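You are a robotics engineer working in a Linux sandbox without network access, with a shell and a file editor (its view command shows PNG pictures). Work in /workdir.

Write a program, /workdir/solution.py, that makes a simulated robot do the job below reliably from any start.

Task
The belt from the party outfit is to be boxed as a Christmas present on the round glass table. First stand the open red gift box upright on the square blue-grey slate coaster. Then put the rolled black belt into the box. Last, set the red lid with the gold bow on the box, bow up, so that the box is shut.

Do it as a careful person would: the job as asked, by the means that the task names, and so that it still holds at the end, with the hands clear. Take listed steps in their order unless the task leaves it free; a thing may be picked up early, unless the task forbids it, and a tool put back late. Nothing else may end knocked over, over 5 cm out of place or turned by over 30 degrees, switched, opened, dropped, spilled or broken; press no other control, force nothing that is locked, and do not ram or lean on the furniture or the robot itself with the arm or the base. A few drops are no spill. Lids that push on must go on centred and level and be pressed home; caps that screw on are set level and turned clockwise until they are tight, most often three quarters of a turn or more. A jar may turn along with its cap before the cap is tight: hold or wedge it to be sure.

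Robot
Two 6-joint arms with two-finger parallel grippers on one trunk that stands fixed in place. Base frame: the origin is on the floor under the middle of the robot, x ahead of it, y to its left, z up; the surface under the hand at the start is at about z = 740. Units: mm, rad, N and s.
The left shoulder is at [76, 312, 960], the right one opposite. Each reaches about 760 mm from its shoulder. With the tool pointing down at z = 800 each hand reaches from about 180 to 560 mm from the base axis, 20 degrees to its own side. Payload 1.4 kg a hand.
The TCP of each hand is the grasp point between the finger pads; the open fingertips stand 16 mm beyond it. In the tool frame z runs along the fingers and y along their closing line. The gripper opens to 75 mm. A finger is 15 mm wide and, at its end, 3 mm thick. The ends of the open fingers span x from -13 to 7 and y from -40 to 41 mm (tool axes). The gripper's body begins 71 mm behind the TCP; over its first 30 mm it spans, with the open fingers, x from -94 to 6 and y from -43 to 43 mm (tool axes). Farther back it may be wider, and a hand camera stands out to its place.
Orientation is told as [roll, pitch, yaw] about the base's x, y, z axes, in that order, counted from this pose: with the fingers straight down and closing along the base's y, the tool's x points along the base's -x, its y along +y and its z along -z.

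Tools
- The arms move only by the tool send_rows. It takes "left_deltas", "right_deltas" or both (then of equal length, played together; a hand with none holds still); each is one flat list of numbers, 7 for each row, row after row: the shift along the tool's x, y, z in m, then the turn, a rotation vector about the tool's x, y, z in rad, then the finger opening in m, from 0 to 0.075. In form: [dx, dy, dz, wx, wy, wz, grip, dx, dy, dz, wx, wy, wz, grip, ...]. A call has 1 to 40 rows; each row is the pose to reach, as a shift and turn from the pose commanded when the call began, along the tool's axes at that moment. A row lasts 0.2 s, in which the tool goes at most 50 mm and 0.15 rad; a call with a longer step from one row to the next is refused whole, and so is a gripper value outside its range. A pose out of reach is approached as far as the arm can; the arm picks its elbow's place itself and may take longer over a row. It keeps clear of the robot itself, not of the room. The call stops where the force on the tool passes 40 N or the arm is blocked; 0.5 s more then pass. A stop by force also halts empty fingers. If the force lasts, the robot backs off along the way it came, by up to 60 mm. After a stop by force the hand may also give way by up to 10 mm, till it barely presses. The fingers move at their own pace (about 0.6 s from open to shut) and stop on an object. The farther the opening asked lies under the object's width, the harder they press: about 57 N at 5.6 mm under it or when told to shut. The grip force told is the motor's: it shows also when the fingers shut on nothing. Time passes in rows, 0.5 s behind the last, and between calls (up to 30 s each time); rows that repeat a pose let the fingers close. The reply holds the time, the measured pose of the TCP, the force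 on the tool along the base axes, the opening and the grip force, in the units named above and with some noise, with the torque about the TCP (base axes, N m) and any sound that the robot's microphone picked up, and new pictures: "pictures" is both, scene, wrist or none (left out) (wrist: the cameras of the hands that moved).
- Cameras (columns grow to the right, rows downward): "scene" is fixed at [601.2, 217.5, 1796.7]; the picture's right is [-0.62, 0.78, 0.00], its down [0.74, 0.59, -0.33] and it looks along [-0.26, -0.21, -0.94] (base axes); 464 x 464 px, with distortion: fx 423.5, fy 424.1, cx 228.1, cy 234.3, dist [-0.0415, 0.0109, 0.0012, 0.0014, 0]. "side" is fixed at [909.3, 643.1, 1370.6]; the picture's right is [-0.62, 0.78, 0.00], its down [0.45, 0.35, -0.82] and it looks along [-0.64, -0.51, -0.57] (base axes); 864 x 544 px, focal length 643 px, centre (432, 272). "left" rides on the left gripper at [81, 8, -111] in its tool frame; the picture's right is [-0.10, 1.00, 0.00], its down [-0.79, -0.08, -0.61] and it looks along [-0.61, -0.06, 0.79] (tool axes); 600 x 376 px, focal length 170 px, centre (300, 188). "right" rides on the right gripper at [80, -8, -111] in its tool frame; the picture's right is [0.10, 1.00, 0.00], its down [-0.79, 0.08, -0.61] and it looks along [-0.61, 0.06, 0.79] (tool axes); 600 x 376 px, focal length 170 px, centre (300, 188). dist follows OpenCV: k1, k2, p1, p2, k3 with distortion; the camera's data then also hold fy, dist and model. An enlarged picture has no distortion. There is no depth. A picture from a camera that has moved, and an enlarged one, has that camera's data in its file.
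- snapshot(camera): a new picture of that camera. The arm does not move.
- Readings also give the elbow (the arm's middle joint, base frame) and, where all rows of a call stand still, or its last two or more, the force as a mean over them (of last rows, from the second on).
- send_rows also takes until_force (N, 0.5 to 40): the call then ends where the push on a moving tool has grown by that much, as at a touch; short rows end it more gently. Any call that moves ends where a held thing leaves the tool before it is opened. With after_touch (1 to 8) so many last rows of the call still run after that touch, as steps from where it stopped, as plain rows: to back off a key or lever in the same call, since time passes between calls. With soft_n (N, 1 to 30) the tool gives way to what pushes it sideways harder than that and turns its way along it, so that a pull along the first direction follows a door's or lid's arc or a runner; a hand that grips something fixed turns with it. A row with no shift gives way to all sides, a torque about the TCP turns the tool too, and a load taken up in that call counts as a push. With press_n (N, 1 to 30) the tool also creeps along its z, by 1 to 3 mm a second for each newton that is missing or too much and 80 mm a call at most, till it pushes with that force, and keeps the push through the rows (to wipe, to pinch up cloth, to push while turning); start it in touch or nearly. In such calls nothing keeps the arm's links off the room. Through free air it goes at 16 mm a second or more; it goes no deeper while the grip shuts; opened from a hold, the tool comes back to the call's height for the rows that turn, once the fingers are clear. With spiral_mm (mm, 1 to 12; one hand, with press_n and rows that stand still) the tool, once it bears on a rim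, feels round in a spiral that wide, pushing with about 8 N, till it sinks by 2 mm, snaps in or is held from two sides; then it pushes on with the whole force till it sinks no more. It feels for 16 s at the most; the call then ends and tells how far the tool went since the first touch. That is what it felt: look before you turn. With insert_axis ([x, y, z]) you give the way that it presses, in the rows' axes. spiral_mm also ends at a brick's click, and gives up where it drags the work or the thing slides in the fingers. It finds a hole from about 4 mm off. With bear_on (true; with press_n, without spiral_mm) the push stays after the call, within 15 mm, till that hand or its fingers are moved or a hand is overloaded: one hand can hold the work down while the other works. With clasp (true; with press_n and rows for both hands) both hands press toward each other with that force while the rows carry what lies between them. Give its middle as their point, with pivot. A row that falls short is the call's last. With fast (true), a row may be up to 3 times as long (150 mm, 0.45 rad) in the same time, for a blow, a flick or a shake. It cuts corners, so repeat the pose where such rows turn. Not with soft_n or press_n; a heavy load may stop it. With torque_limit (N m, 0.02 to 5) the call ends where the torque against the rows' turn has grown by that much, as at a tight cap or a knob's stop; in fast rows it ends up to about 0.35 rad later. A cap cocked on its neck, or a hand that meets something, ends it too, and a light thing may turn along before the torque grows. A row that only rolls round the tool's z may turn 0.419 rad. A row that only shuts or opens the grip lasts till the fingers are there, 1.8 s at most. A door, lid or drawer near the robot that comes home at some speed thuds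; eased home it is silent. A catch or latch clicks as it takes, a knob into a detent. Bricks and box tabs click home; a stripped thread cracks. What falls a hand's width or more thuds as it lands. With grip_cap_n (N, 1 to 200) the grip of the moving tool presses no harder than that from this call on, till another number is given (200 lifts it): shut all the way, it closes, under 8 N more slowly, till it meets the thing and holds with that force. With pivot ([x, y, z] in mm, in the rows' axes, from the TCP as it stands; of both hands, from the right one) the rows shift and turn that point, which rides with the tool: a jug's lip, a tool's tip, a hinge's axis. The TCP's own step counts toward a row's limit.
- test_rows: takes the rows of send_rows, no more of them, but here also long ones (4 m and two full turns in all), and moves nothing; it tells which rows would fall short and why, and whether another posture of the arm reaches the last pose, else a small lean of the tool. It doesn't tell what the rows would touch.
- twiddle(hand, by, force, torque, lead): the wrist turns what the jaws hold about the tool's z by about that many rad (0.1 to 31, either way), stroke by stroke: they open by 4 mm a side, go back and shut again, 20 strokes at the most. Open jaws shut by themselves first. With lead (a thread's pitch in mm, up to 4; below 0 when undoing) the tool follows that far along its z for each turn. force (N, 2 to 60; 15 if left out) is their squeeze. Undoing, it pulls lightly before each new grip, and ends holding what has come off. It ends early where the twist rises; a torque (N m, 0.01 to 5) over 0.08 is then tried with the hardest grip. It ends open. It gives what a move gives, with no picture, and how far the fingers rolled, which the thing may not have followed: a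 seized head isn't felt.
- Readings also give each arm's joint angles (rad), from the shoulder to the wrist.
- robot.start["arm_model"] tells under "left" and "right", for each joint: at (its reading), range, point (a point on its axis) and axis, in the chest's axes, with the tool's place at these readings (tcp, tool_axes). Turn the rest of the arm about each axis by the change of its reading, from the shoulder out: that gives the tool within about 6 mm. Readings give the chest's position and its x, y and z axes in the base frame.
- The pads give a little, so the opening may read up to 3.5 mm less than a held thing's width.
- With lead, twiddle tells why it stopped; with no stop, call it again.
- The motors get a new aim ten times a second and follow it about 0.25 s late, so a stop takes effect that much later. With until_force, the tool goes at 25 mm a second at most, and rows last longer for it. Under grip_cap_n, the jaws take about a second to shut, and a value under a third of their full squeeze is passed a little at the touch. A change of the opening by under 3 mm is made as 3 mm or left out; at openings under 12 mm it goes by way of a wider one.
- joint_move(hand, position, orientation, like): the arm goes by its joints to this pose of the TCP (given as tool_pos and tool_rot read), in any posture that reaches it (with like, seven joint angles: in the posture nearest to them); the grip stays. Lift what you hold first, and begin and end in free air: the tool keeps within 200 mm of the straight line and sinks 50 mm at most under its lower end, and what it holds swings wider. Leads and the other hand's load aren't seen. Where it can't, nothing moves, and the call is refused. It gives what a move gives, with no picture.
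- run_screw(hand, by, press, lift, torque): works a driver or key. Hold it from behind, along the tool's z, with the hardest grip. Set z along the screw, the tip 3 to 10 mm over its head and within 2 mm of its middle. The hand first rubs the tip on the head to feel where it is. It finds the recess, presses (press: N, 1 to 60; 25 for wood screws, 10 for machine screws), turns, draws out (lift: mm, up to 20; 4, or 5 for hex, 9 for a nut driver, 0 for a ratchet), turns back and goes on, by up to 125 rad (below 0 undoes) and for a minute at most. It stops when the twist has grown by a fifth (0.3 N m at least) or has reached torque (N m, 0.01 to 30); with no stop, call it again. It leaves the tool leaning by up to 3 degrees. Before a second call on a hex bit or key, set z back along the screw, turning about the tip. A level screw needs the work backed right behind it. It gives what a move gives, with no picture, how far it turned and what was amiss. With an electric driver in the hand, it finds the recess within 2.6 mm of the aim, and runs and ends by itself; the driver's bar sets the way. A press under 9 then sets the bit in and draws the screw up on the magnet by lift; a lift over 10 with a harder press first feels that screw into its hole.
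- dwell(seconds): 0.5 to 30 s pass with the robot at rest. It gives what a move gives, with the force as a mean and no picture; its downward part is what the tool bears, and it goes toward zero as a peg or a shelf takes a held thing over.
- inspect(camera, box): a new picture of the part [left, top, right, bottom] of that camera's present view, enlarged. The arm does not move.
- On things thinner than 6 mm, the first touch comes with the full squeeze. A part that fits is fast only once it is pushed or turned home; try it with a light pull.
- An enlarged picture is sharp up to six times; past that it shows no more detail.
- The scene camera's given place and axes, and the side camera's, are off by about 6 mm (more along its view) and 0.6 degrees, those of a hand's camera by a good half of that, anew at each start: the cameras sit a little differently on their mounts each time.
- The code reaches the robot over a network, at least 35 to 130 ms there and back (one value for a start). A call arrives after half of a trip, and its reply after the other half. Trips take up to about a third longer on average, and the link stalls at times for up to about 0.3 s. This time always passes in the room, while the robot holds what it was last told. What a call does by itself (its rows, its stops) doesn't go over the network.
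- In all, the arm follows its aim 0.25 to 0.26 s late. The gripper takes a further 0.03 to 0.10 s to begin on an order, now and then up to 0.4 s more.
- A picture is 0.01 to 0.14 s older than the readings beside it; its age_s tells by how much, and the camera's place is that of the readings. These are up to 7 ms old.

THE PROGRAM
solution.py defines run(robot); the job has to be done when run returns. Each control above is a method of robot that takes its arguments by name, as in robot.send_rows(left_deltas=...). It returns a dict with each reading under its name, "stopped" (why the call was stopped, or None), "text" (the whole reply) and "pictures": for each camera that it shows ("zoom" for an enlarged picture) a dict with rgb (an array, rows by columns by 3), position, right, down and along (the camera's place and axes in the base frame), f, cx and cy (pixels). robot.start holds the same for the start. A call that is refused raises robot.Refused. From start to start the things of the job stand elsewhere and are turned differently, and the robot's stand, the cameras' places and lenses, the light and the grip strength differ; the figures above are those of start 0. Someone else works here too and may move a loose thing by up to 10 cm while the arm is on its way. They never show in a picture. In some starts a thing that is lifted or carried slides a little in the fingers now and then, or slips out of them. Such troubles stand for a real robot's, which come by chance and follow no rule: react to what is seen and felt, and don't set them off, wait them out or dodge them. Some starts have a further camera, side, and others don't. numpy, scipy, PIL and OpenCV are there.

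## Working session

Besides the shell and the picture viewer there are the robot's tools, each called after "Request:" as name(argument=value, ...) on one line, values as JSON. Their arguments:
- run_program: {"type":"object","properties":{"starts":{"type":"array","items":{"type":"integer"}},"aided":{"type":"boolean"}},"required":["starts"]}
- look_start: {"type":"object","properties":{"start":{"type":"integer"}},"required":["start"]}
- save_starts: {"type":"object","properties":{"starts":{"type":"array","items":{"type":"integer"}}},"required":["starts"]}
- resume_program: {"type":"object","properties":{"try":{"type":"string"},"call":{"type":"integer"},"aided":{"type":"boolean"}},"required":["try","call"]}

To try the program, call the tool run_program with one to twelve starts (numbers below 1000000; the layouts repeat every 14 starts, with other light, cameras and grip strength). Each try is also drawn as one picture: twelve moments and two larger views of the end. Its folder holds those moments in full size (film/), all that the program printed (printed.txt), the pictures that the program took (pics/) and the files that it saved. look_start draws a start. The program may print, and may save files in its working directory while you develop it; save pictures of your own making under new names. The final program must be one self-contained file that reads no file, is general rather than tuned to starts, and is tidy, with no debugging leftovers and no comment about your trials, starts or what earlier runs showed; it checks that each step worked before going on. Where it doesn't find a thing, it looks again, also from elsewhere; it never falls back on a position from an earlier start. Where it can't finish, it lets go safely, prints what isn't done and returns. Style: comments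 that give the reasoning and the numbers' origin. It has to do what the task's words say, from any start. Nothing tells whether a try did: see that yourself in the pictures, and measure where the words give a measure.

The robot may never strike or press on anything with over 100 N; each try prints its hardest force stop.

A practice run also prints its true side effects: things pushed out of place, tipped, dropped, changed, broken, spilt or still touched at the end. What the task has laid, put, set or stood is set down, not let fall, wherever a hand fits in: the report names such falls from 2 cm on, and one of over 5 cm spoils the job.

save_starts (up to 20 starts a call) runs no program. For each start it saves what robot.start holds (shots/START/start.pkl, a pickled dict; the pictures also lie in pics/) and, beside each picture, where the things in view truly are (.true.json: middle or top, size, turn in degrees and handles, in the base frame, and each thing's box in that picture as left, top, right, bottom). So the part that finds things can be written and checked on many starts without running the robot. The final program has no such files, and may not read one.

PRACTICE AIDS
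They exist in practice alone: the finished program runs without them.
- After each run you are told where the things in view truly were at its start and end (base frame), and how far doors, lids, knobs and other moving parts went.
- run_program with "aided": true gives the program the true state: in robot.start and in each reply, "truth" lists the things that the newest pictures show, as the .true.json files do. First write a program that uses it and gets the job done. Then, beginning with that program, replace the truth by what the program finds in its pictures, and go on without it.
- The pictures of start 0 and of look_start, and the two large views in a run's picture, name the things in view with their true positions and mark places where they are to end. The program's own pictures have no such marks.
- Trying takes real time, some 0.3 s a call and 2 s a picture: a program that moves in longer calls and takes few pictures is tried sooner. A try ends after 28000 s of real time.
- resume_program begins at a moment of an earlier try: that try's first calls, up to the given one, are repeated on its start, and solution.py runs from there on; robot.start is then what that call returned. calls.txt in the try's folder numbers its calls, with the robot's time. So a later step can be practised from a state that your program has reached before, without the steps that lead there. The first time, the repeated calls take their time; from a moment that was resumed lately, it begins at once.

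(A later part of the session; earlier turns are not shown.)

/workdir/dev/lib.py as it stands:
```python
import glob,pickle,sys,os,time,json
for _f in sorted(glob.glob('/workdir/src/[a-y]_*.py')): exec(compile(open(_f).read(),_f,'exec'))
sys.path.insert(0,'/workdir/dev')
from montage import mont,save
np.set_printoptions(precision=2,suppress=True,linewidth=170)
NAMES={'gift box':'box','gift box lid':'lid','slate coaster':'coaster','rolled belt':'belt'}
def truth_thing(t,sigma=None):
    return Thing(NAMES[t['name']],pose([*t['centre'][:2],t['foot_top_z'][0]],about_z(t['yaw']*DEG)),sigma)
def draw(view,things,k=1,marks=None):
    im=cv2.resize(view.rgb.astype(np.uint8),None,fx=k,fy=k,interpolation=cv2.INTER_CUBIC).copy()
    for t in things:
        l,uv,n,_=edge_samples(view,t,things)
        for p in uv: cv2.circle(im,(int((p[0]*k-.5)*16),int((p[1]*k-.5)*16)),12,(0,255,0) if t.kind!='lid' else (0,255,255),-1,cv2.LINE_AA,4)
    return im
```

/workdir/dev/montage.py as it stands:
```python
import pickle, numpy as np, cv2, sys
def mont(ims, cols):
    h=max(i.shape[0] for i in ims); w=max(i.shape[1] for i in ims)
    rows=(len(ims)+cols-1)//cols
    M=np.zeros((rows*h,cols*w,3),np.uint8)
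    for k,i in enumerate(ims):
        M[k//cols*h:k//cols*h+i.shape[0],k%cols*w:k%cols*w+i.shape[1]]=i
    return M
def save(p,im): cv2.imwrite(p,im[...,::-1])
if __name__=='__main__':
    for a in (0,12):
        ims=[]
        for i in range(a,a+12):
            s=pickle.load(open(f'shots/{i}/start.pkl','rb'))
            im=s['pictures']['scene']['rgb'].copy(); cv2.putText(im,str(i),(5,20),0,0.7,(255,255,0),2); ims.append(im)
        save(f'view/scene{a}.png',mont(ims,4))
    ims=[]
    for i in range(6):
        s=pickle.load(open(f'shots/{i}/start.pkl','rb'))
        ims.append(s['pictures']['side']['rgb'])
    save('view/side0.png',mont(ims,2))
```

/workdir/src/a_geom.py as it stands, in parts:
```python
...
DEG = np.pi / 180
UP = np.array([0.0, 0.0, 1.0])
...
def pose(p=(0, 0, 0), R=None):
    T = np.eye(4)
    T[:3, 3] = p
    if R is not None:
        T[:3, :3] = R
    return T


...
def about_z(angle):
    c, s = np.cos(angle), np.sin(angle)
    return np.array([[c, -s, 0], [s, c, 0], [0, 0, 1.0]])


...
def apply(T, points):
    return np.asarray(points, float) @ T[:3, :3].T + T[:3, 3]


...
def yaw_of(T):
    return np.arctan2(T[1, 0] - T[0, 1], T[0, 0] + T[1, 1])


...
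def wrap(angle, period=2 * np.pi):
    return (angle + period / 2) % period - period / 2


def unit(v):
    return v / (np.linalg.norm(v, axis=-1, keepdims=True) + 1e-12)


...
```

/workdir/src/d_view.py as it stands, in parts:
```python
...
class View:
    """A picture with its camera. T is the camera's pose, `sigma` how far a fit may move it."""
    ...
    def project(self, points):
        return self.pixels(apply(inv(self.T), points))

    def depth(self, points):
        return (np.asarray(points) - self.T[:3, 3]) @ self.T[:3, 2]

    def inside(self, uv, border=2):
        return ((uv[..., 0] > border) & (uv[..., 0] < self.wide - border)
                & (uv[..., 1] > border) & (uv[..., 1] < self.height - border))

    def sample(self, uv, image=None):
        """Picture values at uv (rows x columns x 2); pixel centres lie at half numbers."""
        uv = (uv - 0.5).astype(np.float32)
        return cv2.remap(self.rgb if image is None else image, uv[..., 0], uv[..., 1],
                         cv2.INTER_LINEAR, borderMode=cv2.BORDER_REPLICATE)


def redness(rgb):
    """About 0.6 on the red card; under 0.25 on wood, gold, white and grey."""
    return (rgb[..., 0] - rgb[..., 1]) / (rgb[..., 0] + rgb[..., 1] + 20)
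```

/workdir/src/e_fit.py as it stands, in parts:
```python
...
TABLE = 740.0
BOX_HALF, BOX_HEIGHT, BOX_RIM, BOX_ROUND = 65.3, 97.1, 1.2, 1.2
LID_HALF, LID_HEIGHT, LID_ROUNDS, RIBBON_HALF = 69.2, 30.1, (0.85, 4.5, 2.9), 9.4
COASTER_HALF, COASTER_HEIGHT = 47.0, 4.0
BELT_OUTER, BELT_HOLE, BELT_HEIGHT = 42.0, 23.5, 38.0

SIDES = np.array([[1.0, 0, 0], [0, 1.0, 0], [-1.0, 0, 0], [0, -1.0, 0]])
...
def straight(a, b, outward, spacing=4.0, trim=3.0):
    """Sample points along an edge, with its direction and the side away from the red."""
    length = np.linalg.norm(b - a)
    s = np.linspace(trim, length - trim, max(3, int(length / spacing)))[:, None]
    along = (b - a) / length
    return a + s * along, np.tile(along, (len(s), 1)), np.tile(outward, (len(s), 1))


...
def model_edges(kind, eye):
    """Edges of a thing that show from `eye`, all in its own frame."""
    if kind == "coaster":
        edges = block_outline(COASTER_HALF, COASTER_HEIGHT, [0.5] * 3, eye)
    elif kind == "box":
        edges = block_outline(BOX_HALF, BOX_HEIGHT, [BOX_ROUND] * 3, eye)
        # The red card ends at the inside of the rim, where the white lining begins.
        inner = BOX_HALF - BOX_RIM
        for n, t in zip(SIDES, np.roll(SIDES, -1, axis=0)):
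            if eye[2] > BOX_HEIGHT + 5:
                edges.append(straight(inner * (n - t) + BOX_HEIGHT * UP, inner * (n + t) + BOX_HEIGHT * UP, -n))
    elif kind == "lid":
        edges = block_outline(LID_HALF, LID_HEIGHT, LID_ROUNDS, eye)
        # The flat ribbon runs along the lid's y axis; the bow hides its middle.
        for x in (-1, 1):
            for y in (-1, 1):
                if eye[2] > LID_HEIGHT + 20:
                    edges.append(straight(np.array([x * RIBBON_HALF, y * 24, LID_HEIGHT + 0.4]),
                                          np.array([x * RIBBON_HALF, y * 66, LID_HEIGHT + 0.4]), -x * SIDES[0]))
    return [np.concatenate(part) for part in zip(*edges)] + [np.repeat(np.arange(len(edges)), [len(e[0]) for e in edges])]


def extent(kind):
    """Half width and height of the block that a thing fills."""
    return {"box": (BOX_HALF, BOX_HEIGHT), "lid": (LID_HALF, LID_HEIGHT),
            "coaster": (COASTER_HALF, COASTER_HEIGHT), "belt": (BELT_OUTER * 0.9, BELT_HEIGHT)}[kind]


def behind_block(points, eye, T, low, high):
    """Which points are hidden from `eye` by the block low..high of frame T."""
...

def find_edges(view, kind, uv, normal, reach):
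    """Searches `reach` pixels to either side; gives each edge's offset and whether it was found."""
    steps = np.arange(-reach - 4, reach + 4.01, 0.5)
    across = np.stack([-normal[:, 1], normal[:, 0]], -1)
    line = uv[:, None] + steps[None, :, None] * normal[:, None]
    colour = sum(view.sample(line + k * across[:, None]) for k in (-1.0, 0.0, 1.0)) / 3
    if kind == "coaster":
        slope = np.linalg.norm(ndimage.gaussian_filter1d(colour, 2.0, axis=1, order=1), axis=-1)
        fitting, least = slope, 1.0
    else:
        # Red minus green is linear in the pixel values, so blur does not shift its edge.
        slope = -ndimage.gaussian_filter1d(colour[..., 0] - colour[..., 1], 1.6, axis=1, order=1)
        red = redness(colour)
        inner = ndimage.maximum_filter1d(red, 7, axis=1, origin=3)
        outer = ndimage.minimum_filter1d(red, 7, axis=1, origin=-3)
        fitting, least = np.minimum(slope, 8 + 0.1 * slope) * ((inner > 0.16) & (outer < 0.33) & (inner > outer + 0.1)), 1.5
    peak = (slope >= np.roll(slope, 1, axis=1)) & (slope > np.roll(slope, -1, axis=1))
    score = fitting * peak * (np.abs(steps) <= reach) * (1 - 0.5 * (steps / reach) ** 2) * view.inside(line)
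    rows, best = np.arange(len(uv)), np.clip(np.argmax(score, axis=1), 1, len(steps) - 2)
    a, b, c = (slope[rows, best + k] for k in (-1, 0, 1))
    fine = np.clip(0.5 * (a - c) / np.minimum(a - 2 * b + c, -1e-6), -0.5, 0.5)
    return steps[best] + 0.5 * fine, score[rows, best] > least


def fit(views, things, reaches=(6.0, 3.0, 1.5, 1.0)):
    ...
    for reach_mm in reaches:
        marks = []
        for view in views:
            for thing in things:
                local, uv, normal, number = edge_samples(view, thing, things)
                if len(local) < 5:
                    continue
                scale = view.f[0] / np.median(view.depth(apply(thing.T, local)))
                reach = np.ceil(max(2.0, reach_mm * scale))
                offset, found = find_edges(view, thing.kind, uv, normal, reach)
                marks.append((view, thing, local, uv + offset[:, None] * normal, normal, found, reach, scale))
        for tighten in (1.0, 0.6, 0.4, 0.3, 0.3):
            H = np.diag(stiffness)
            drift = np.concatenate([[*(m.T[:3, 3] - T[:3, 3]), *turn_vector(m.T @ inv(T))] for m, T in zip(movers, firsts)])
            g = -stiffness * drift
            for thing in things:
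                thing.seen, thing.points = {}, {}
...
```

```bash
cd /workdir; python3 - <<'E'
s=open('src/e_fit.py').read()
s=s.replace('''BELT_OUTER, BELT_HOLE, BELT_HEIGHT = 42.0, 23.5, 38.0
''','''BOW_TURN, BOW_HALF_LENGTH, BOW_HALF_WIDTH, BOW_TOP = 8 * DEG, 45.0, 9.2, 52.0
# The belt is a spiral that ends on its x axis; the buckle is a wire frame standing on edge.
BELT_END, BELT_PITCH, BELT_TURNS, BELT_HEIGHT = 43.7, 5.0, 4.25, 38.0
BUCKLE = np.array([[46.0, -12.5, 37.0], [79.0, 4.5, 37.0]])
''')
s=s.replace('''"belt": (BELT_OUTER * 0.9, BELT_HEIGHT)''','''"belt": (BELT_END * 0.85, BELT_HEIGHT)''')
s=s.replace('''    if kind == "coaster":
        edges = block''','''    if kind == "belt":
        # Not edges but bright lines: the top of each turn and the buckle's upper and lower wire.
        edges = [straight(*(BUCKLE - drop * UP), np.array([-0.46, 0.89, 0.0]), 2.0) for drop in (0, 35)]
        edges.append(straight(BUCKLE[1], BUCKLE[1] - 35 * UP, np.array([0.89, 0.46, 0.0]), 2.0))
        angle = -np.arange(0.1, 2 * np.pi * BELT_TURNS - 0.2, 0.17)
        out = np.c_[np.cos(angle), np.sin(angle), 0 * angle]
        radius = BELT_END + BELT_PITCH * angle[:, None] / (2 * np.pi)
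        edges.append((out * radius + BELT_HEIGHT * UP, np.cross(UP, out), out))
        wires = [behind_block(e[0], eye, np.eye(4), [-42, -42, 0], [42, 42, BELT_HEIGHT]) for e in edges[:3]]
        edges[:3] = [[part[~hid] for part in e] for e, hid in zip(edges, wires)]
    elif kind == "coaster":
        edges = block''')
s=s.replace('''    if kind == "coaster":
        slope =''','''    if kind == "belt":
        width = 0.9 * scale
        light = np.log(colour.mean(-1) + 15)
        slope = -ndimage.gaussian_filter1d(light, max(1.5, 2 * width), axis=1, order=2) * max(1.5, 2 * width) ** 2
        fitting, least = np.minimum(slope, 0.1 + 0.1 * slope), 0.025
    elif kind == "coaster":
        slope =''')
s=s.replace("def find_edges(view, kind, uv, normal, reach):","def find_edges(view, kind, uv, normal, reach, scale):").replace("uv, normal, reach)\n","uv, normal, reach, scale)\n")
s=s.replace("reach = np.ceil(max(2.0, reach_mm * scale))","reach = np.ceil(max(2.0, scale * (min(reach_mm, 2.2) if thing.kind == \"belt\" else reach_mm)))")
open('src/e_fit.py','w').write(s)
E
cat > src/f_find.py <<'E'

# ---------------------------------------------------------------- finding things anew

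class Plan:
    """A picture redrawn as seen from straight above, true to scale at one height of a frame."""

    def __init__(self, view, frame, height, x_range, y_range, cell):
        self.frame, self.cell = frame, cell
        self.x, self.y = np.meshgrid(np.arange(*x_range, cell), np.arange(*y_range, cell))
        points = apply(frame, np.stack([self.x, self.y, np.full_like(self.x, height)], -1))
        uv = view.project(points)
        self.shown = view.inside(uv, 1) & (view.depth(points) > 25)
        if view.hidden is not None:
            self.shown &= ~view.hidden(points[::2, ::2]).repeat(2, 0).repeat(2, 1)[:len(uv), :uv.shape[1]]
        shrink = cell * view.f[0] / np.median(np.abs(view.depth(points)))
        self.rgb = view.sample(uv, cv2.GaussianBlur(view.rgb, (0, 0), 0.4 * shrink) if shrink > 1.5 else None)

    def grid(self, reach, yaw):
        """Coordinates in the frame of a thing turned by `yaw`, for drawing a template."""
        ticks = np.arange(-int(reach / self.cell), int(reach / self.cell) + 1) * self.cell
        x, y = np.meshgrid(ticks, ticks)
        return np.cos(yaw) * x + np.sin(yaw) * y, np.cos(yaw) * y - np.sin(yaw) * x

    def mean(self, image, template):
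        """The mean of `image` under the template at each place; what isn't shown counts as 0."""
        shown = self.shown if image.ndim == 2 else self.shown[..., None]
        return cv2.filter2D((image * shown).astype(np.float32), -1, np.float32(template / np.sum(template)),
                            borderType=cv2.BORDER_CONSTANT)

    def best(self, yaws, scores, count, apart=40.0):
        """The best places as (score, pose)."""
        scores = np.array(scores)
        score, which, found = scores.max(0), scores.argmax(0), []
        for _ in range(count):
            at = np.unravel_index(np.argmax(score), score.shape)
            found.append((score[at], self.frame @ pose([self.x[at], self.y[at], 0], about_z(yaws[which[at]]))))
            score = np.where(np.hypot(self.x - self.x[at], self.y - self.y[at]) < apart, -np.inf, score)
        return found


def band(u, v, middle, width, half_length):
    """Template of a soft-edged strip along v at u = middle."""
    return np.clip(1.5 - np.abs(u - middle) / (width / 2), 0, 1) * (np.abs(v) < half_length)


def four_sides(u, v):
    return (u, v), (v, u), (-u, v), (-v, u)


def spot_box(plan, count):
    """A square of red rim round a lining that isn't red."""
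    red = redness(plan.rgb)
    yaws, scores = np.arange(0, 90, 3) * DEG, []
    for yaw in yaws:
        sides = [plan.mean(red, band(a, b, BOX_HALF + 0.5, 4, 58)) - plan.mean(red, band(a, b, BOX_HALF - 9, 6, 50))
                 for a, b in four_sides(*plan.grid(100, yaw))]
        scores.append(np.sqrt(np.clip(sides, 0, 0.25)).mean(0))
    return plan.best(yaws, scores, count)


def spot_lid(plan, count):
    """Four red quarters, parted by the ribbon and, for a shorter way, by the bow."""
    red = np.clip((redness(plan.rgb) - 0.2) / 0.15, 0, 1)
    yaws, scores = np.arange(0, 180, 6) * DEG, []
    for yaw in yaws:
        u, v = plan.grid(110, yaw)
        far = np.maximum(np.abs(u), np.abs(v))
        ribbon = (np.abs(u) < RIBBON_HALF) & (far < LID_HALF)
        scores.append(plan.mean(red, (far < LID_HALF) & ~ribbon) - 0.3 * plan.mean(red, ribbon & (far > 45))
                      - 0.3 * plan.mean(red, (far > LID_HALF) & (far < LID_HALF + 10)))
    return plan.best(yaws, scores, count)


def spot_coaster(plan, count):
    """A blue-grey square that stands out on all four sides."""
    colour = np.log(plan.rgb + 10)
    blue = colour[..., 2] - colour[..., 0]
    yaws, scores = np.arange(0, 90, 5) * DEG, []
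    for yaw in yaws:
        u, v = plan.grid(80, yaw)
        steps = []
        for a, b in four_sides(u, v):
            step = plan.mean(colour, band(a, b, COASTER_HALF - 5, 5, 40)) - plan.mean(colour, band(a, b, COASTER_HALF + 5, 5, 40))
            steps.append(np.clip(np.abs(step).max(-1), 0, 0.5) * (step[..., 2] - step[..., 0] > -0.05))
        face = np.maximum(np.abs(u), np.abs(v)) < COASTER_HALF - 5
        tint = plan.mean(blue, face)
        uneven = np.sqrt(np.maximum(plan.mean(colour[..., 2] ** 2, face) - plan.mean(colour[..., 2], face) ** 2, 0))
        scores.append(np.sqrt(steps).mean(0) + np.clip(tint, -0.3, 0.2) - uneven)
    return plan.best(yaws, scores, count)


def spot_belt(plan, count):
    """A dark, colourless ring whose edges all run round one middle."""
    light = np.log(plan.rgb.mean(-1) + 10)
    tint = np.abs(np.log((plan.rgb[..., 0] + 10) / (plan.rgb[..., 2] + 10)))
    u, v = plan.grid(70, 0)
    r = np.hypot(u, v)
    ring, around = (r > 24) & (r < 41), (r > 50) & (r < 64)
    gx, gy = (cv2.Sobel(light, -1, *order) / 8 for order in ((1, 0), (0, 1)))
    strength = gx ** 2 + gy ** 2 + 0.03 ** 2
    coil, angle = np.float32((r > 19) & (r < 46)), 2 * np.arctan2(v, u)
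    roundness = sum(cv2.filter2D(np.float32(part / strength * plan.shown), -1, np.float32(coil * wave / coil.sum()))
                    for part, wave in ((gx ** 2 - gy ** 2, np.cos(angle)), (2 * gx * gy, np.sin(angle))))
    darker = np.clip(plan.mean(light, around) - plan.mean(light, ring), -0.3, 0.3)
    return plan.best([0.0], [roundness + 0.5 * darker - 0.3 * plan.mean(tint, ring)], count)


def match_belt(view, T, reach):
    """Lays the spiral and the buckle on a close picture, within `reach` of T: (score, pose)."""
    plan = Plan(view, T, BELT_HEIGHT, (-reach - 85, reach + 85), (-reach - 85, reach + 85), 0.8)
    light = np.log(plan.rgb.mean(-1) + 15)
    lines = cv2.GaussianBlur(light, (0, 0), 0.9) - cv2.GaussianBlur(light, (0, 0), 3.0)
    lines = np.float32(lines / np.sqrt(cv2.GaussianBlur(lines ** 2, (0, 0), 6.0) + 0.03 ** 2) * plan.shown)
    # The buckle is yellow metal: it glints, and the sum of red and green shows it best.
    metal = np.log(plan.rgb[..., :2].mean(-1) + 15)
    glint = np.clip((cv2.GaussianBlur(metal, (0, 0), 1.0) - cv2.GaussianBlur(metal, (0, 0), 4.0)) / 0.12, -1, 1)
    glint = np.float32(glint * plan.shown)
    near = np.hypot(plan.x, plan.y) <= reach
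    yaws, scores = np.arange(0, 360, 6) * DEG, []
    for yaw in yaws:
        u, v = plan.grid(84, yaw)
        angle = np.arctan2(v, u)
        turns = (np.hypot(u, v) - BELT_END) / BELT_PITCH - angle / (2 * np.pi)
        wound = -(np.round(turns) + angle / (2 * np.pi))
        spiral = np.cos(2 * np.pi * turns) * (wound > 0) * (wound < BELT_TURNS)
        way = unit(BUCKLE[1, :2] - BUCKLE[0, :2])
        u, v = u - BUCKLE[0, 0], v - BUCKLE[0, 1]
        wire = band(way[0] * v - way[1] * u, way[0] * u + way[1] * v - 19, 0, 2.5, 17)
        score = (cv2.filter2D(lines, -1, np.float32(spiral / np.abs(spiral).sum()))
                 + 0.4 * cv2.filter2D(glint, -1, np.float32(wire / wire.sum())))
        scores.append(np.where(near, score, -1))
    return plan.best(yaws, scores, 1)[0]


SPOTTERS = {"box": spot_box, "lid": spot_lid, "coaster": spot_coaster, "belt": spot_belt}


def candidates(view, kind, count, floor=TABLE):
    """Likely places of a thing standing on `floor`, anywhere within reach of the arms."""
    plan = Plan(view, pose([0, 0, floor]), extent(kind)[1], (130, 930), (-480, 500), 2.5)
    return SPOTTERS[kind](plan, count)

E
cat > dev/g1.py <<'E'
exec(open('/workdir/dev/lib.py').read())
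from multiprocessing import Pool
cv2.setNumThreads(1)
def one(i):
    if i<100:
        s=pickle.load(open(f'shots/{i}/start.pkl','rb')); p=s['pictures']['scene']
        th={t['name']:t for t in json.load(open(f'shots/{i}/pics/000_scene.true.json'))['things'] if 'centre' in t}
    else:
        D=pickle.load(open(f'runs/006_start{i-100}/data.pkl','rb')); p=D['scene']; th=D['truth']
    v=View(p); out=f'{i:3d}'
    for n,k in NAMES.items():
        if n not in th: out+=f' | {k} absent'; continue
        T=truth_thing(th[n]).T
        if k=='belt': T=T@pose([-17,0,0])
        t0=time.time(); c=candidates(v,k,4)
        d=[np.hypot(*(x[1][:2,3]-T[:2,3])) for x in c]; j=int(np.argmin(d))
        dy=wrap(yaw_of(c[j][1])-yaw_of(T),np.pi if k=='lid' else np.pi/2)/DEG if k!='belt' else 0
        other=max(x[0] for m,x in enumerate(c) if m!=j)
        out+=f' | {k} #{j}{"!!" if j or d[j]>25 else "  "} d{d[j]:3.0f} y{dy:3.0f} {c[j][0]:.2f}/{other:.2f}'
    return out+f' {time.time()-t0:.1f}'
with Pool(2) as P:
    for o in P.imap(one,list(range(100,112))+list(range(12,40))): print(o)
E
time python3 dev/g1.py
```

```text
100 | box #0   d  4 y -1 0.30/0.21 | lid #0   d 10 y -2 0.70/0.48 | coaster #0   d  6 y  2 0.58/0.51 | belt #0   d 25 y  0 0.45/0.43 0.1
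101 | box #0   d  1 y -2 0.30/0.23 | lid #0   d  2 y  0 0.77/0.51 | coaster #0   d  4 y -4 0.86/0.49 | belt #0   d  7 y  0 0.44/0.31 0.1
102 | box #0   d 11 y -1 0.33/0.25 | lid #0   d 11 y  1 0.81/0.53 | coaster #0   d  9 y -1 0.72/0.43 | belt #0   d 11 y  0 0.45/0.19 0.1
103 | box #0   d  1 y  2 0.32/0.22 | lid #0   d  2 y -2 0.78/0.56 | coaster #0   d  5 y  2 0.66/0.35 | belt #0   d  7 y  0 0.46/0.37 0.1
104 | box #0   d  2 y -1 0.34/0.27 | lid #0   d  2 y  1 0.83/0.53 | coaster #0   d  4 y -1 0.77/0.64 | belt #0   d  5 y  0 0.38/0.27 0.1
105 | box #0   d 11 y  1 0.32/0.27 | lid #0   d 12 y -3 0.79/0.54 | coaster #0   d 14 y -4 0.69/0.44 | belt #1!! d 13 y  0 0.25/0.31 0.1
106 | box #0   d 14 y  0 0.36/0.22 | lid #0   d 18 y -1 0.82/0.52 | coaster #0   d 19 y -1 0.74/0.37 | belt #0   d 22 y  0 0.41/0.27 0.1
107 | box #0   d  7 y  2 0.40/0.22 | lid #0   d  4 y  0 0.80/0.58 | coaster #0   d  4 y  2 0.74/0.31 | belt #0   d  5 y  0 0.45/0.27 0.1
108 | box #0   d  4 y -1 0.42/0.28 | lid #0   d  4 y -2 0.80/0.53 | coaster #0   d  8 y  0 0.76/0.37 | belt #0   d  8 y  0 0.53/0.28 0.1
109 | box #0   d 15 y  0 0.36/0.28 | lid #0   d 17 y -2 0.77/0.56 | coaster #0   d 15 y  2 0.71/0.58 | belt #0   d 19 y  0 0.50/0.28 0.1
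110 | box #0   d 12 y  1 0.40/0.23 | lid #0   d 12 y -2 0.80/0.52 | coaster #0   d 10 y  0 0.71/0.50 | belt #0   d 13 y  0 0.49/0.27 0.1
111 | box #0   d  9 y -1 0.27/0.25 | lid #0   d 12 y  0 0.80/0.54 | coaster #0   d  9 y -2 0.70/0.42 | belt #0   d 12 y  0 0.49/0.26 0.1
 12 | box #0   d 13 y  2 0.40/0.22 | lid #0   d 19 y  2 0.83/0.55 | coaster #0   d 21 y  1 0.59/0.35 | belt #0!! d 28 y  0 0.39/0.22 0.1
 13 | box #0   d 10 y  0 0.38/0.23 | lid #0   d  9 y -1 0.83/0.54 | coaster #0   d 11 y -1 0.60/0.35 | belt #0   d 11 y  0 0.44/0.27 0.1
 14 | box #0   d  9 y -1 0.37/0.25 | lid #0   d  8 y -2 0.76/0.57 | coaster #0   d  8 y -3 0.56/0.50 | belt #0   d  2 y  0 0.49/0.29 0.1
 15 | box #0   d  4 y  1 0.40/0.26 | lid #0   d  7 y  0 0.78/0.51 | coaster #0   d  4 y -4 0.83/0.48 | belt #0   d  6 y  0 0.42/0.30 0.1
 16 | box #0   d  9 y -1 0.38/0.27 | lid #0   d  8 y  1 0.84/0.53 | coaster #0   d  8 y  0 0.85/0.40 | belt #0   d 11 y  0 0.44/0.38 0.1
 17 | box #0   d  6 y  2 0.38/0.21 | lid #0   d  4 y -2 0.80/0.51 | coaster #0   d  4 y  2 0.84/0.35 | belt #0   d  3 y  0 0.42/0.38 0.1
 18 | box #0   d 14 y -1 0.35/0.25 | lid #0   d 11 y  1 0.83/0.51 | coaster #0   d 11 y  4 0.57/0.37 | belt #0   d 13 y  0 0.44/0.31 0.1
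 19 | box #0   d  2 y  1 0.34/0.30 | lid #0   d  4 y  3 0.79/0.53 | coaster #0   d  4 y  1 0.74/0.35 | belt #0   d  8 y  0 0.43/0.27 0.1
 20 | box #0   d  9 y  0 0.30/0.21 | lid #0   d 10 y -1 0.60/0.47 | coaster #1!! d362 y-16 0.47/0.62 | belt #0   d 18 y  0 0.40/0.26 0.1
 21 | box #1!! d  5 y -1 0.25/0.26 | lid #0   d  9 y  0 0.83/0.54 | coaster #0   d  8 y -3 0.54/0.35 | belt #0   d 14 y  0 0.43/0.25 0.1
 22 | box #2!! d  6 y -1 0.23/0.26 | lid #0   d  7 y -2 0.81/0.53 | coaster #0   d 11 y  0 0.83/0.50 | belt #0   d 18 y  0 0.42/0.26 0.1
 23 | box #0   d  7 y  0 0.37/0.28 | lid #0   d  8 y -2 0.80/0.54 | coaster #0   d  8 y  2 0.65/0.41 | belt #0   d 10 y  0 0.46/0.27 0.1
 24 | box #0   d 11 y -2 0.34/0.23 | lid #0   d  9 y -2 0.77/0.52 | coaster #0   d 11 y  0 0.79/0.38 | belt #1!! d 11 y  0 0.29/0.31 0.1
 25 | box #0   d  6 y -1 0.39/0.33 | lid #0   d  7 y  0 0.84/0.52 | coaster #0   d  9 y -7 0.79/0.38 | belt #0   d  7 y  0 0.47/0.31 0.1
 26 | box #0   d  4 y -1 0.33/0.22 | lid #0   d  9 y  2 0.76/0.49 | coaster #0   d  6 y  1 0.78/0.31 | belt #0   d  8 y  0 0.42/0.23 0.1
 27 | box #0   d 10 y  0 0.30/0.21 | lid #0   d 15 y -2 0.71/0.45 | coaster #0   d 13 y -1 0.78/0.35 | belt #0   d 18 y  0 0.48/0.44 0.1
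 28 | box #0   d 15 y -1 0.39/0.27 | lid #0   d 12 y -2 0.82/0.53 | coaster #0   d 16 y -3 0.83/0.54 | belt #0   d 18 y  0 0.44/0.27 0.1
 29 | box #0   d 14 y  1 0.37/0.27 | lid #0   d 15 y  0 0.82/0.51 | coaster #0   d 13 y -4 0.83/0.43 | belt #0   d 18 y  0 0.51/0.27 0.1
 30 | box #0   d 15 y -1 0.38/0.27 | lid #0   d 14 y  1 0.85/0.54 | coaster #0   d 19 y -1 0.85/0.53 | belt #0   d 14 y  0 0.53/0.31 0.1
 31 | box #0   d  7 y  2 0.37/0.22 | lid #0   d 11 y -2 0.74/0.55 | coaster #0   d 11 y  2 0.64/0.43 | belt #0   d  6 y  0 0.47/0.29 0.1
 32 | box #0   d  9 y -1 0.43/0.22 | lid #0   d 10 y  1 0.86/0.54 | coaster #0   d 15 y -1 0.75/0.37 | belt #0   d  5 y  0 0.43/0.29 0.1
 33 | box #0   d  4 y  1 0.30/0.27 | lid #0   d  5 y -3 0.79/0.53 | coaster #0   d  4 y  1 0.69/0.42 | belt #0   d  4 y  0 0.44/0.30 0.1
 34 | box #0   d  6 y  0 0.31/0.26 | lid #0   d  9 y -1 0.76/0.54 | coaster #0   d  9 y -1 0.75/0.50 | belt #0   d  6 y  0 0.49/0.29 0.1
 35 | box #0   d 17 y  2 0.27/0.26 | lid #0   d 16 y  0 0.81/0.55 | coaster #0   d 20 y  2 0.79/0.59 | belt #0   d 18 y  0 0.52/0.29 0.1
 36 | box #0   d  9 y -1 0.36/0.28 | lid #0   d 10 y -2 0.83/0.54 | coaster #0   d 11 y  0 0.85/0.39 | belt #0   d 10 y  0 0.50/0.32 0.1
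 37 | box #0   d 12 y  0 0.35/0.29 | lid #0   d 11 y -2 0.78/0.55 | coaster #0   d 13 y -3 0.73/0.63 | belt #0   d 10 y  0 0.49/0.26 0.1
 38 | box #0   d  7 y  1 0.38/0.26 | lid #0   d  7 y -2 0.82/0.55 | coaster #0   d  9 y  0 0.72/0.35 | belt #0   d  7 y  0 0.46/0.37 0.1
 39 | box #0   d 16 y -1 0.34/0.33 | lid #0   d 14 y  0 0.83/0.55 | coaster #0   d 17 y -2 0.70/0.35 | belt #0   d 12 y  0 0.46/0.32 0.1
real	1m58.303s
user	3m53.104s
sys	0m1.150s
```

```bash
cd /workdir && ls -la . src dev runs && cat dev/build.sh && cat src/a_geom.py src/b_arm.py src/c_hand.py
```

```text
.:
total 64
drwxr-xr-x 10 agent agent  4096 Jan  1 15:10 .
drwxr-xr-x 22 root  root   4096 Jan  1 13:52 ..
drwxr-xr-x  2 agent agent  4096 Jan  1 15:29 __pycache__
drwxr-xr-x  2 agent agent  4096 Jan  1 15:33 dev
drwxr-xr-x  2 agent agent  4096 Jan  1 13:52 pics
drwxr-xr-x 21 agent agent  4096 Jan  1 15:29 runs
drwxr-xr-x 42 agent agent  4096 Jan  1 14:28 shots
-rw-r--r--  1 agent agent 23674 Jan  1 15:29 solution.py
drwxr-xr-x  2 agent agent  4096 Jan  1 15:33 src
drwxr-xr-x  3 agent agent  4096 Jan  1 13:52 start0
drwxr-xr-x  2 agent agent  4096 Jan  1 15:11 view

dev:
total 80
drwxr-xr-x  2 agent agent 4096 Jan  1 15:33 .
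drwxr-xr-x 10 agent agent 4096 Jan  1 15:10 ..
-rwxr-xr-x  1 agent agent  170 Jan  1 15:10 build.sh
-rw-r--r--  1 agent agent 2078 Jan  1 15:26 common.py
-rw-r--r--  1 agent agent  566 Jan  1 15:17 f1.py
-rw-r--r--  1 agent agent 1082 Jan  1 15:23 f2.py
-rw-r--r--  1 agent agent 1753 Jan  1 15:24 f3.py
-rw-r--r--  1 agent agent 1141 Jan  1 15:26 f4.py
-rw-r--r--  1 agent agent 1133 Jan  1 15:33 g1.py
-rw-r--r--  1 agent agent  817 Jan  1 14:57 k0.py
-rw-r--r--  1 agent agent  912 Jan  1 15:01 k1.py
-rw-r--r--  1 agent agent  846 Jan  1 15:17 lib.py
-rw-r--r--  1 agent agent  861 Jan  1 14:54 montage.py
-rw-r--r--  1 agent agent  850 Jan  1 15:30 p1.py
-rw-r--r--  1 agent agent  387 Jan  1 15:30 p2.py
-rw-r--r--  1 agent agent  483 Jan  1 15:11 show.py
-rw-r--r--  1 agent agent 1582 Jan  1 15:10 t1.py
-rw-r--r--  1 agent agent 1937 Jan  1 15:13 t2.py
-rw-r--r--  1 agent agent 1825 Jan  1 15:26 t3.py
-rw-r--r--  1 agent agent  591 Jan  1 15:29 t4.py

runs:
total 84
drwxr-xr-x 21 agent agent 4096 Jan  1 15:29 .
drwxr-xr-x 10 agent agent 4096 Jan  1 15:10 ..
drwxr-xr-x  4 agent agent 4096 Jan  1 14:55 003_start1
drwxr-xr-x  4 agent agent 4096 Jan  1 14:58 004_start1
drwxr-xr-x  4 agent agent 4096 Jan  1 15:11 005_start1
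drwxr-xr-x  4 agent agent 4096 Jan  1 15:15 006_start0
drwxr-xr-x  4 agent agent 4096 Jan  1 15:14 006_start1
drwxr-xr-x  4 agent agent 4096 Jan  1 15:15 006_start10
drwxr-xr-x  4 agent agent 4096 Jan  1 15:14 006_start11
drwxr-xr-x  4 agent agent 4096 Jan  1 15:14 006_start2
drwxr-xr-x  4 agent agent 4096 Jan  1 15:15 006_start3
drwxr-xr-x  4 agent agent 4096 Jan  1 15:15 006_start4
drwxr-xr-x  4 agent agent 4096 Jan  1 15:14 006_start5
drwxr-xr-x  4 agent agent 4096 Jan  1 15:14 006_start6
drwxr-xr-x  4 agent agent 4096 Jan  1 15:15 006_start7
drwxr-xr-x  4 agent agent 4096 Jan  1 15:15 006_start8
drwxr-xr-x  4 agent agent 4096 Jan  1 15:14 006_start9
drwxr-xr-x  4 agent agent 4096 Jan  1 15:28 007_start0
drwxr-xr-x  4 agent agent 4096 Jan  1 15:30 008_start0
drwxr-xr-x  4 agent agent 4096 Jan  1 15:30 008_start2
drwxr-xr-x  4 agent agent 4096 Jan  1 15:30 008_start3

src:
total 48
drwxr-xr-x  2 agent agent  4096 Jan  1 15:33 .
drwxr-xr-x 10 agent agent  4096 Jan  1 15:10 ..
-rw-r--r--  1 agent agent  2195 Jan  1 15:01 a_geom.py
-rw-r--r--  1 agent agent  3081 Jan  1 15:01 b_arm.py
-rw-r--r--  1 agent agent  2522 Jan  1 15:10 c_hand.py
-rw-r--r--  1 agent agent  2244 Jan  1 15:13 d_view.py
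-rw-r--r--  1 agent agent 12350 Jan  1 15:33 e_fit.py
-rw-r--r--  1 agent agent  7362 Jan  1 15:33 f_find.py
#!/bin/bash
# usage: build.sh main.py  -> concatenates src parts and the given main
cd /workdir; cat src/[a-y]_*.py "$@" > solution.py; python3 -m py_compile solution.py
import cv2
import numpy as np
from scipy import ndimage
from scipy.spatial.transform import Rotation

DEG = np.pi / 180
UP = np.array([0.0, 0.0, 1.0])
DOWNWARD = np.diag([-1.0, 1.0, -1.0])   # tool axes at orientation [0, 0, 0]


class GiveUp(Exception):
    """The job cannot be carried on; the text says why."""


# ---------------------------------------------------------------- poses (4 x 4, mm)

def pose(p=(0, 0, 0), R=None):
    T = np.eye(4)
    T[:3, 3] = p
    if R is not None:
        T[:3, :3] = R
    return T


def turn(vector):
    return cv2.Rodrigues(np.asarray(vector, float))[0]


def turn_vector(R):
    return Rotation.from_matrix(R[:3, :3]).as_rotvec()


def about_z(angle):
    c, s = np.cos(angle), np.sin(angle)
    return np.array([[c, -s, 0], [s, c, 0], [0, 0, 1.0]])


def about_y(angle):
    c, s = np.cos(angle), np.sin(angle)
    return np.array([[c, 0, s], [0, 1.0, 0], [-s, 0, c]])


def about_x(angle):
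    c, s = np.cos(angle), np.sin(angle)
    return np.array([[1.0, 0, 0], [0, c, -s], [0, s, c]])


def inv(T):
    return pose(-T[:3, :3].T @ T[:3, 3], T[:3, :3].T)


def apply(T, points):
    return np.asarray(points, float) @ T[:3, :3].T + T[:3, 3]


def shifted(T, shift):
    return pose(T[:3, 3] + shift, T[:3, :3])


def raised(T, dz):
    return shifted(T, UP * dz)


def between(A, B, s):
    R = A[:3, :3] @ turn(s * turn_vector(A[:3, :3].T @ B[:3, :3]))
    return pose((1 - s) * A[:3, 3] + s * B[:3, 3], R)


def gap(A, B):
    """Distance (mm) and angle (rad) between two poses."""
    cosine = (np.sum(A[:3, :3] * B[:3, :3]) - 1) / 2
    return np.linalg.norm(A[:3, 3] - B[:3, 3]), np.arccos(np.clip(cosine, -1, 1))


def yaw_of(T):
    return np.arctan2(T[1, 0] - T[0, 1], T[0, 0] + T[1, 1])


def tilt_of(T):
    return np.arccos(np.clip(T[2, 2], -1, 1))


def wrap(angle, period=2 * np.pi):
    return (angle + period / 2) % period - period / 2


def unit(v):
    return v / (np.linalg.norm(v, axis=-1, keepdims=True) + 1e-12)


def tool_axes(heading, pitch=0.0, lean=0.0):
    """Fingers down, swung by `pitch` toward `heading` and by `lean` to the left of it."""
    return about_z(heading) @ about_x(lean) @ about_y(-pitch) @ DOWNWARD


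# ---------------------------------------------------------------- the arms

# Link lengths of robot.start["arm_model"]. Joint angles are counted here alike for both
# arms: base turn, three pitches, wrist swing, roll.
SHOULDER_OUT, UPPER_ARM, WRIST_DROP = 20.0, 264.0, 74.0
FOREARM, FOREARM_RISE = np.hypot(245.0, 60.0), np.arctan2(60.0, 245.0)
WRIST_IN_TOOL = np.array([-44.0, 0.0, -166.3])      # where the last two axes cross


class Chain:
    """Forward and inverse kinematics of one arm."""

    def __init__(self, name, start):
        model = start["arm_model"][name]
        self.base = np.array(start["chest position"]) + [*model["point"][0][:2], 0.0]
        mirror = -1.0 if name == "left" else 1.0
        self.sign = np.array([mirror, 1, 1, 1, -mirror, -mirror])
        self.zero = np.array([0, 0, np.pi / 2, np.pi / 2, np.pi / 2, 0])
        ends = np.delete(np.array(model["range"]), 2, axis=0)
        self.low, self.high = np.sort((ends.T - self.zero) * self.sign, axis=0)

    def from_reading(self, angles):
        return (np.delete(np.array(angles, float), 2) - self.zero) * self.sign

    def joints(self, q):
        """Places of shoulder, elbow, wrist pitch axis and wrist crossing."""
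        out = np.array([np.cos(q[0]), np.sin(q[0]), 0.0])
        fore, hand = FOREARM_RISE - q[1] - q[2], q[1] + q[2] + q[3]
        shoulder = self.base + SHOULDER_OUT * out
        elbow = shoulder + UPPER_ARM * (np.sin(q[1]) * out + np.cos(q[1]) * UP)
        wrist = elbow + FOREARM * (np.cos(fore) * out + np.sin(fore) * UP)
        return np.array([shoulder, elbow, wrist,
                         wrist - WRIST_DROP * (np.sin(hand) * out + np.cos(hand) * UP)])

    def forward(self, q):
        R = about_z(q[0]) @ about_y(q[1] + q[2] + q[3]) @ about_x(q[4]) @ about_z(q[5]) @ DOWNWARD
        return pose(self.joints(q)[3] - R @ WRIST_IN_TOOL, R)

    def inverse(self, T):
        """Joint angles (elbow up) and how far the nearest of them is from its end, in rad."""
        cross = apply(T, WRIST_IN_TOOL) - self.base
        base_turn = np.arctan2(cross[1], cross[0])
        M = about_z(-base_turn) @ T[:3, :3] @ DOWNWARD
        hand, swing = np.arctan2(M[0, 2], M[2, 2]), -np.arcsin(np.clip(M[1, 2], -1, 1))
        out = np.hypot(*cross[:2]) - SHOULDER_OUT + WRIST_DROP * np.sin(hand)
        up = cross[2] + WRIST_DROP * np.cos(hand)
        cosine = (out ** 2 + up ** 2 - UPPER_ARM ** 2 - FOREARM ** 2) / (2 * UPPER_ARM * FOREARM)
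        bend = np.arccos(np.clip(cosine, -1, 1))
        shoulder = np.arctan2(out, up) - np.arctan2(FOREARM * np.sin(bend), UPPER_ARM + FOREARM * np.cos(bend))
        elbow = bend - np.pi / 2 + FOREARM_RISE
        q = np.array([base_turn, shoulder, elbow, hand - shoulder - elbow, swing, np.arctan2(M[1, 0], M[1, 1])])
        # A nearly straight elbow counts as an end: there the hand can't be steered in and out.
        stretch = bend - 0.3 if cosine < 1 else 0.7 - cosine
        return q, min(np.min(q - self.low), np.min(self.high - q), stretch)

    def margin(self, T):
        return self.inverse(T)[1]


class Hand:
    """One arm with its gripper: keeps the commanded pose and the newest readings."""

    def __init__(self, robot, name):
        self.robot, self.name = robot, name
        self.chain = Chain(name, robot.start)
        self.take(robot.start)
        self.aim = self.read.copy()
        self.opening = 75.0

    def take(self, reply):
        get = lambda key: np.array(reply[f"{self.name}_{key}"], float)
        self.read = pose(get("tool_pos"), Rotation.from_euler("xyz", get("tool_rot")).as_matrix() @ DOWNWARD)
        self.q = self.chain.from_reading(get("joint angles"))
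        self.force, self.width, self.squeeze = get("ft_force"), float(get("grip_width")), float(get("finger_force"))
        self.reply = reply

    def play(self, poses, opening=None, **options):
        """Runs through the poses, a row each. True if nothing cut the motion short."""
        if opening is not None:
            self.opening = opening
        for first in range(0, len(poses), 40):
            part, back = poses[first:first + 40], inv(self.aim)
            rows = [[*(back @ T)[:3, 3] / 1000, *turn_vector(back @ T), self.opening / 1000] for T in part]
            reply = self.robot.send_rows(**{f"{self.name}_deltas": np.ravel(rows).tolist()}, **options)
            self.take(reply)
            if reply["stopped"] or "out of reach" in reply["text"]:
                # The robot has put its aim on the path, as far along as the tool got.
                path = [self.aim] + part
                steps = [between(a, b, s) for a, b in zip(path, path[1:]) for s in np.linspace(0, 1, 21)]
                self.aim = min(steps, key=lambda T: np.dot(gap(T, self.read), [1, 100]))
                return False
            self.aim = part[-1]
        return True

    def line(self, targets, step=30.0, angle=0.1):
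        """Rows along straight lines through the targets, easing in and out."""
        rows, last = [], self.aim
        for T in targets:
            far, turned = gap(last, T)
            count = max(1, int(np.ceil(1.4 * max(far / step, turned / angle))))
            s = np.arange(1, count + 1) / count
            rows += [between(last, T, k) for k in s - 0.35 * np.sin(2 * np.pi * s) / (2 * np.pi)]
            last = T
        return rows

    def move(self, *targets, step=30.0, angle=0.1, opening=None, **options):
        return self.play(self.line(targets, step, angle), opening, **options)

    def grip(self, opening, **options):
        return self.play([self.aim], opening, **options)
```

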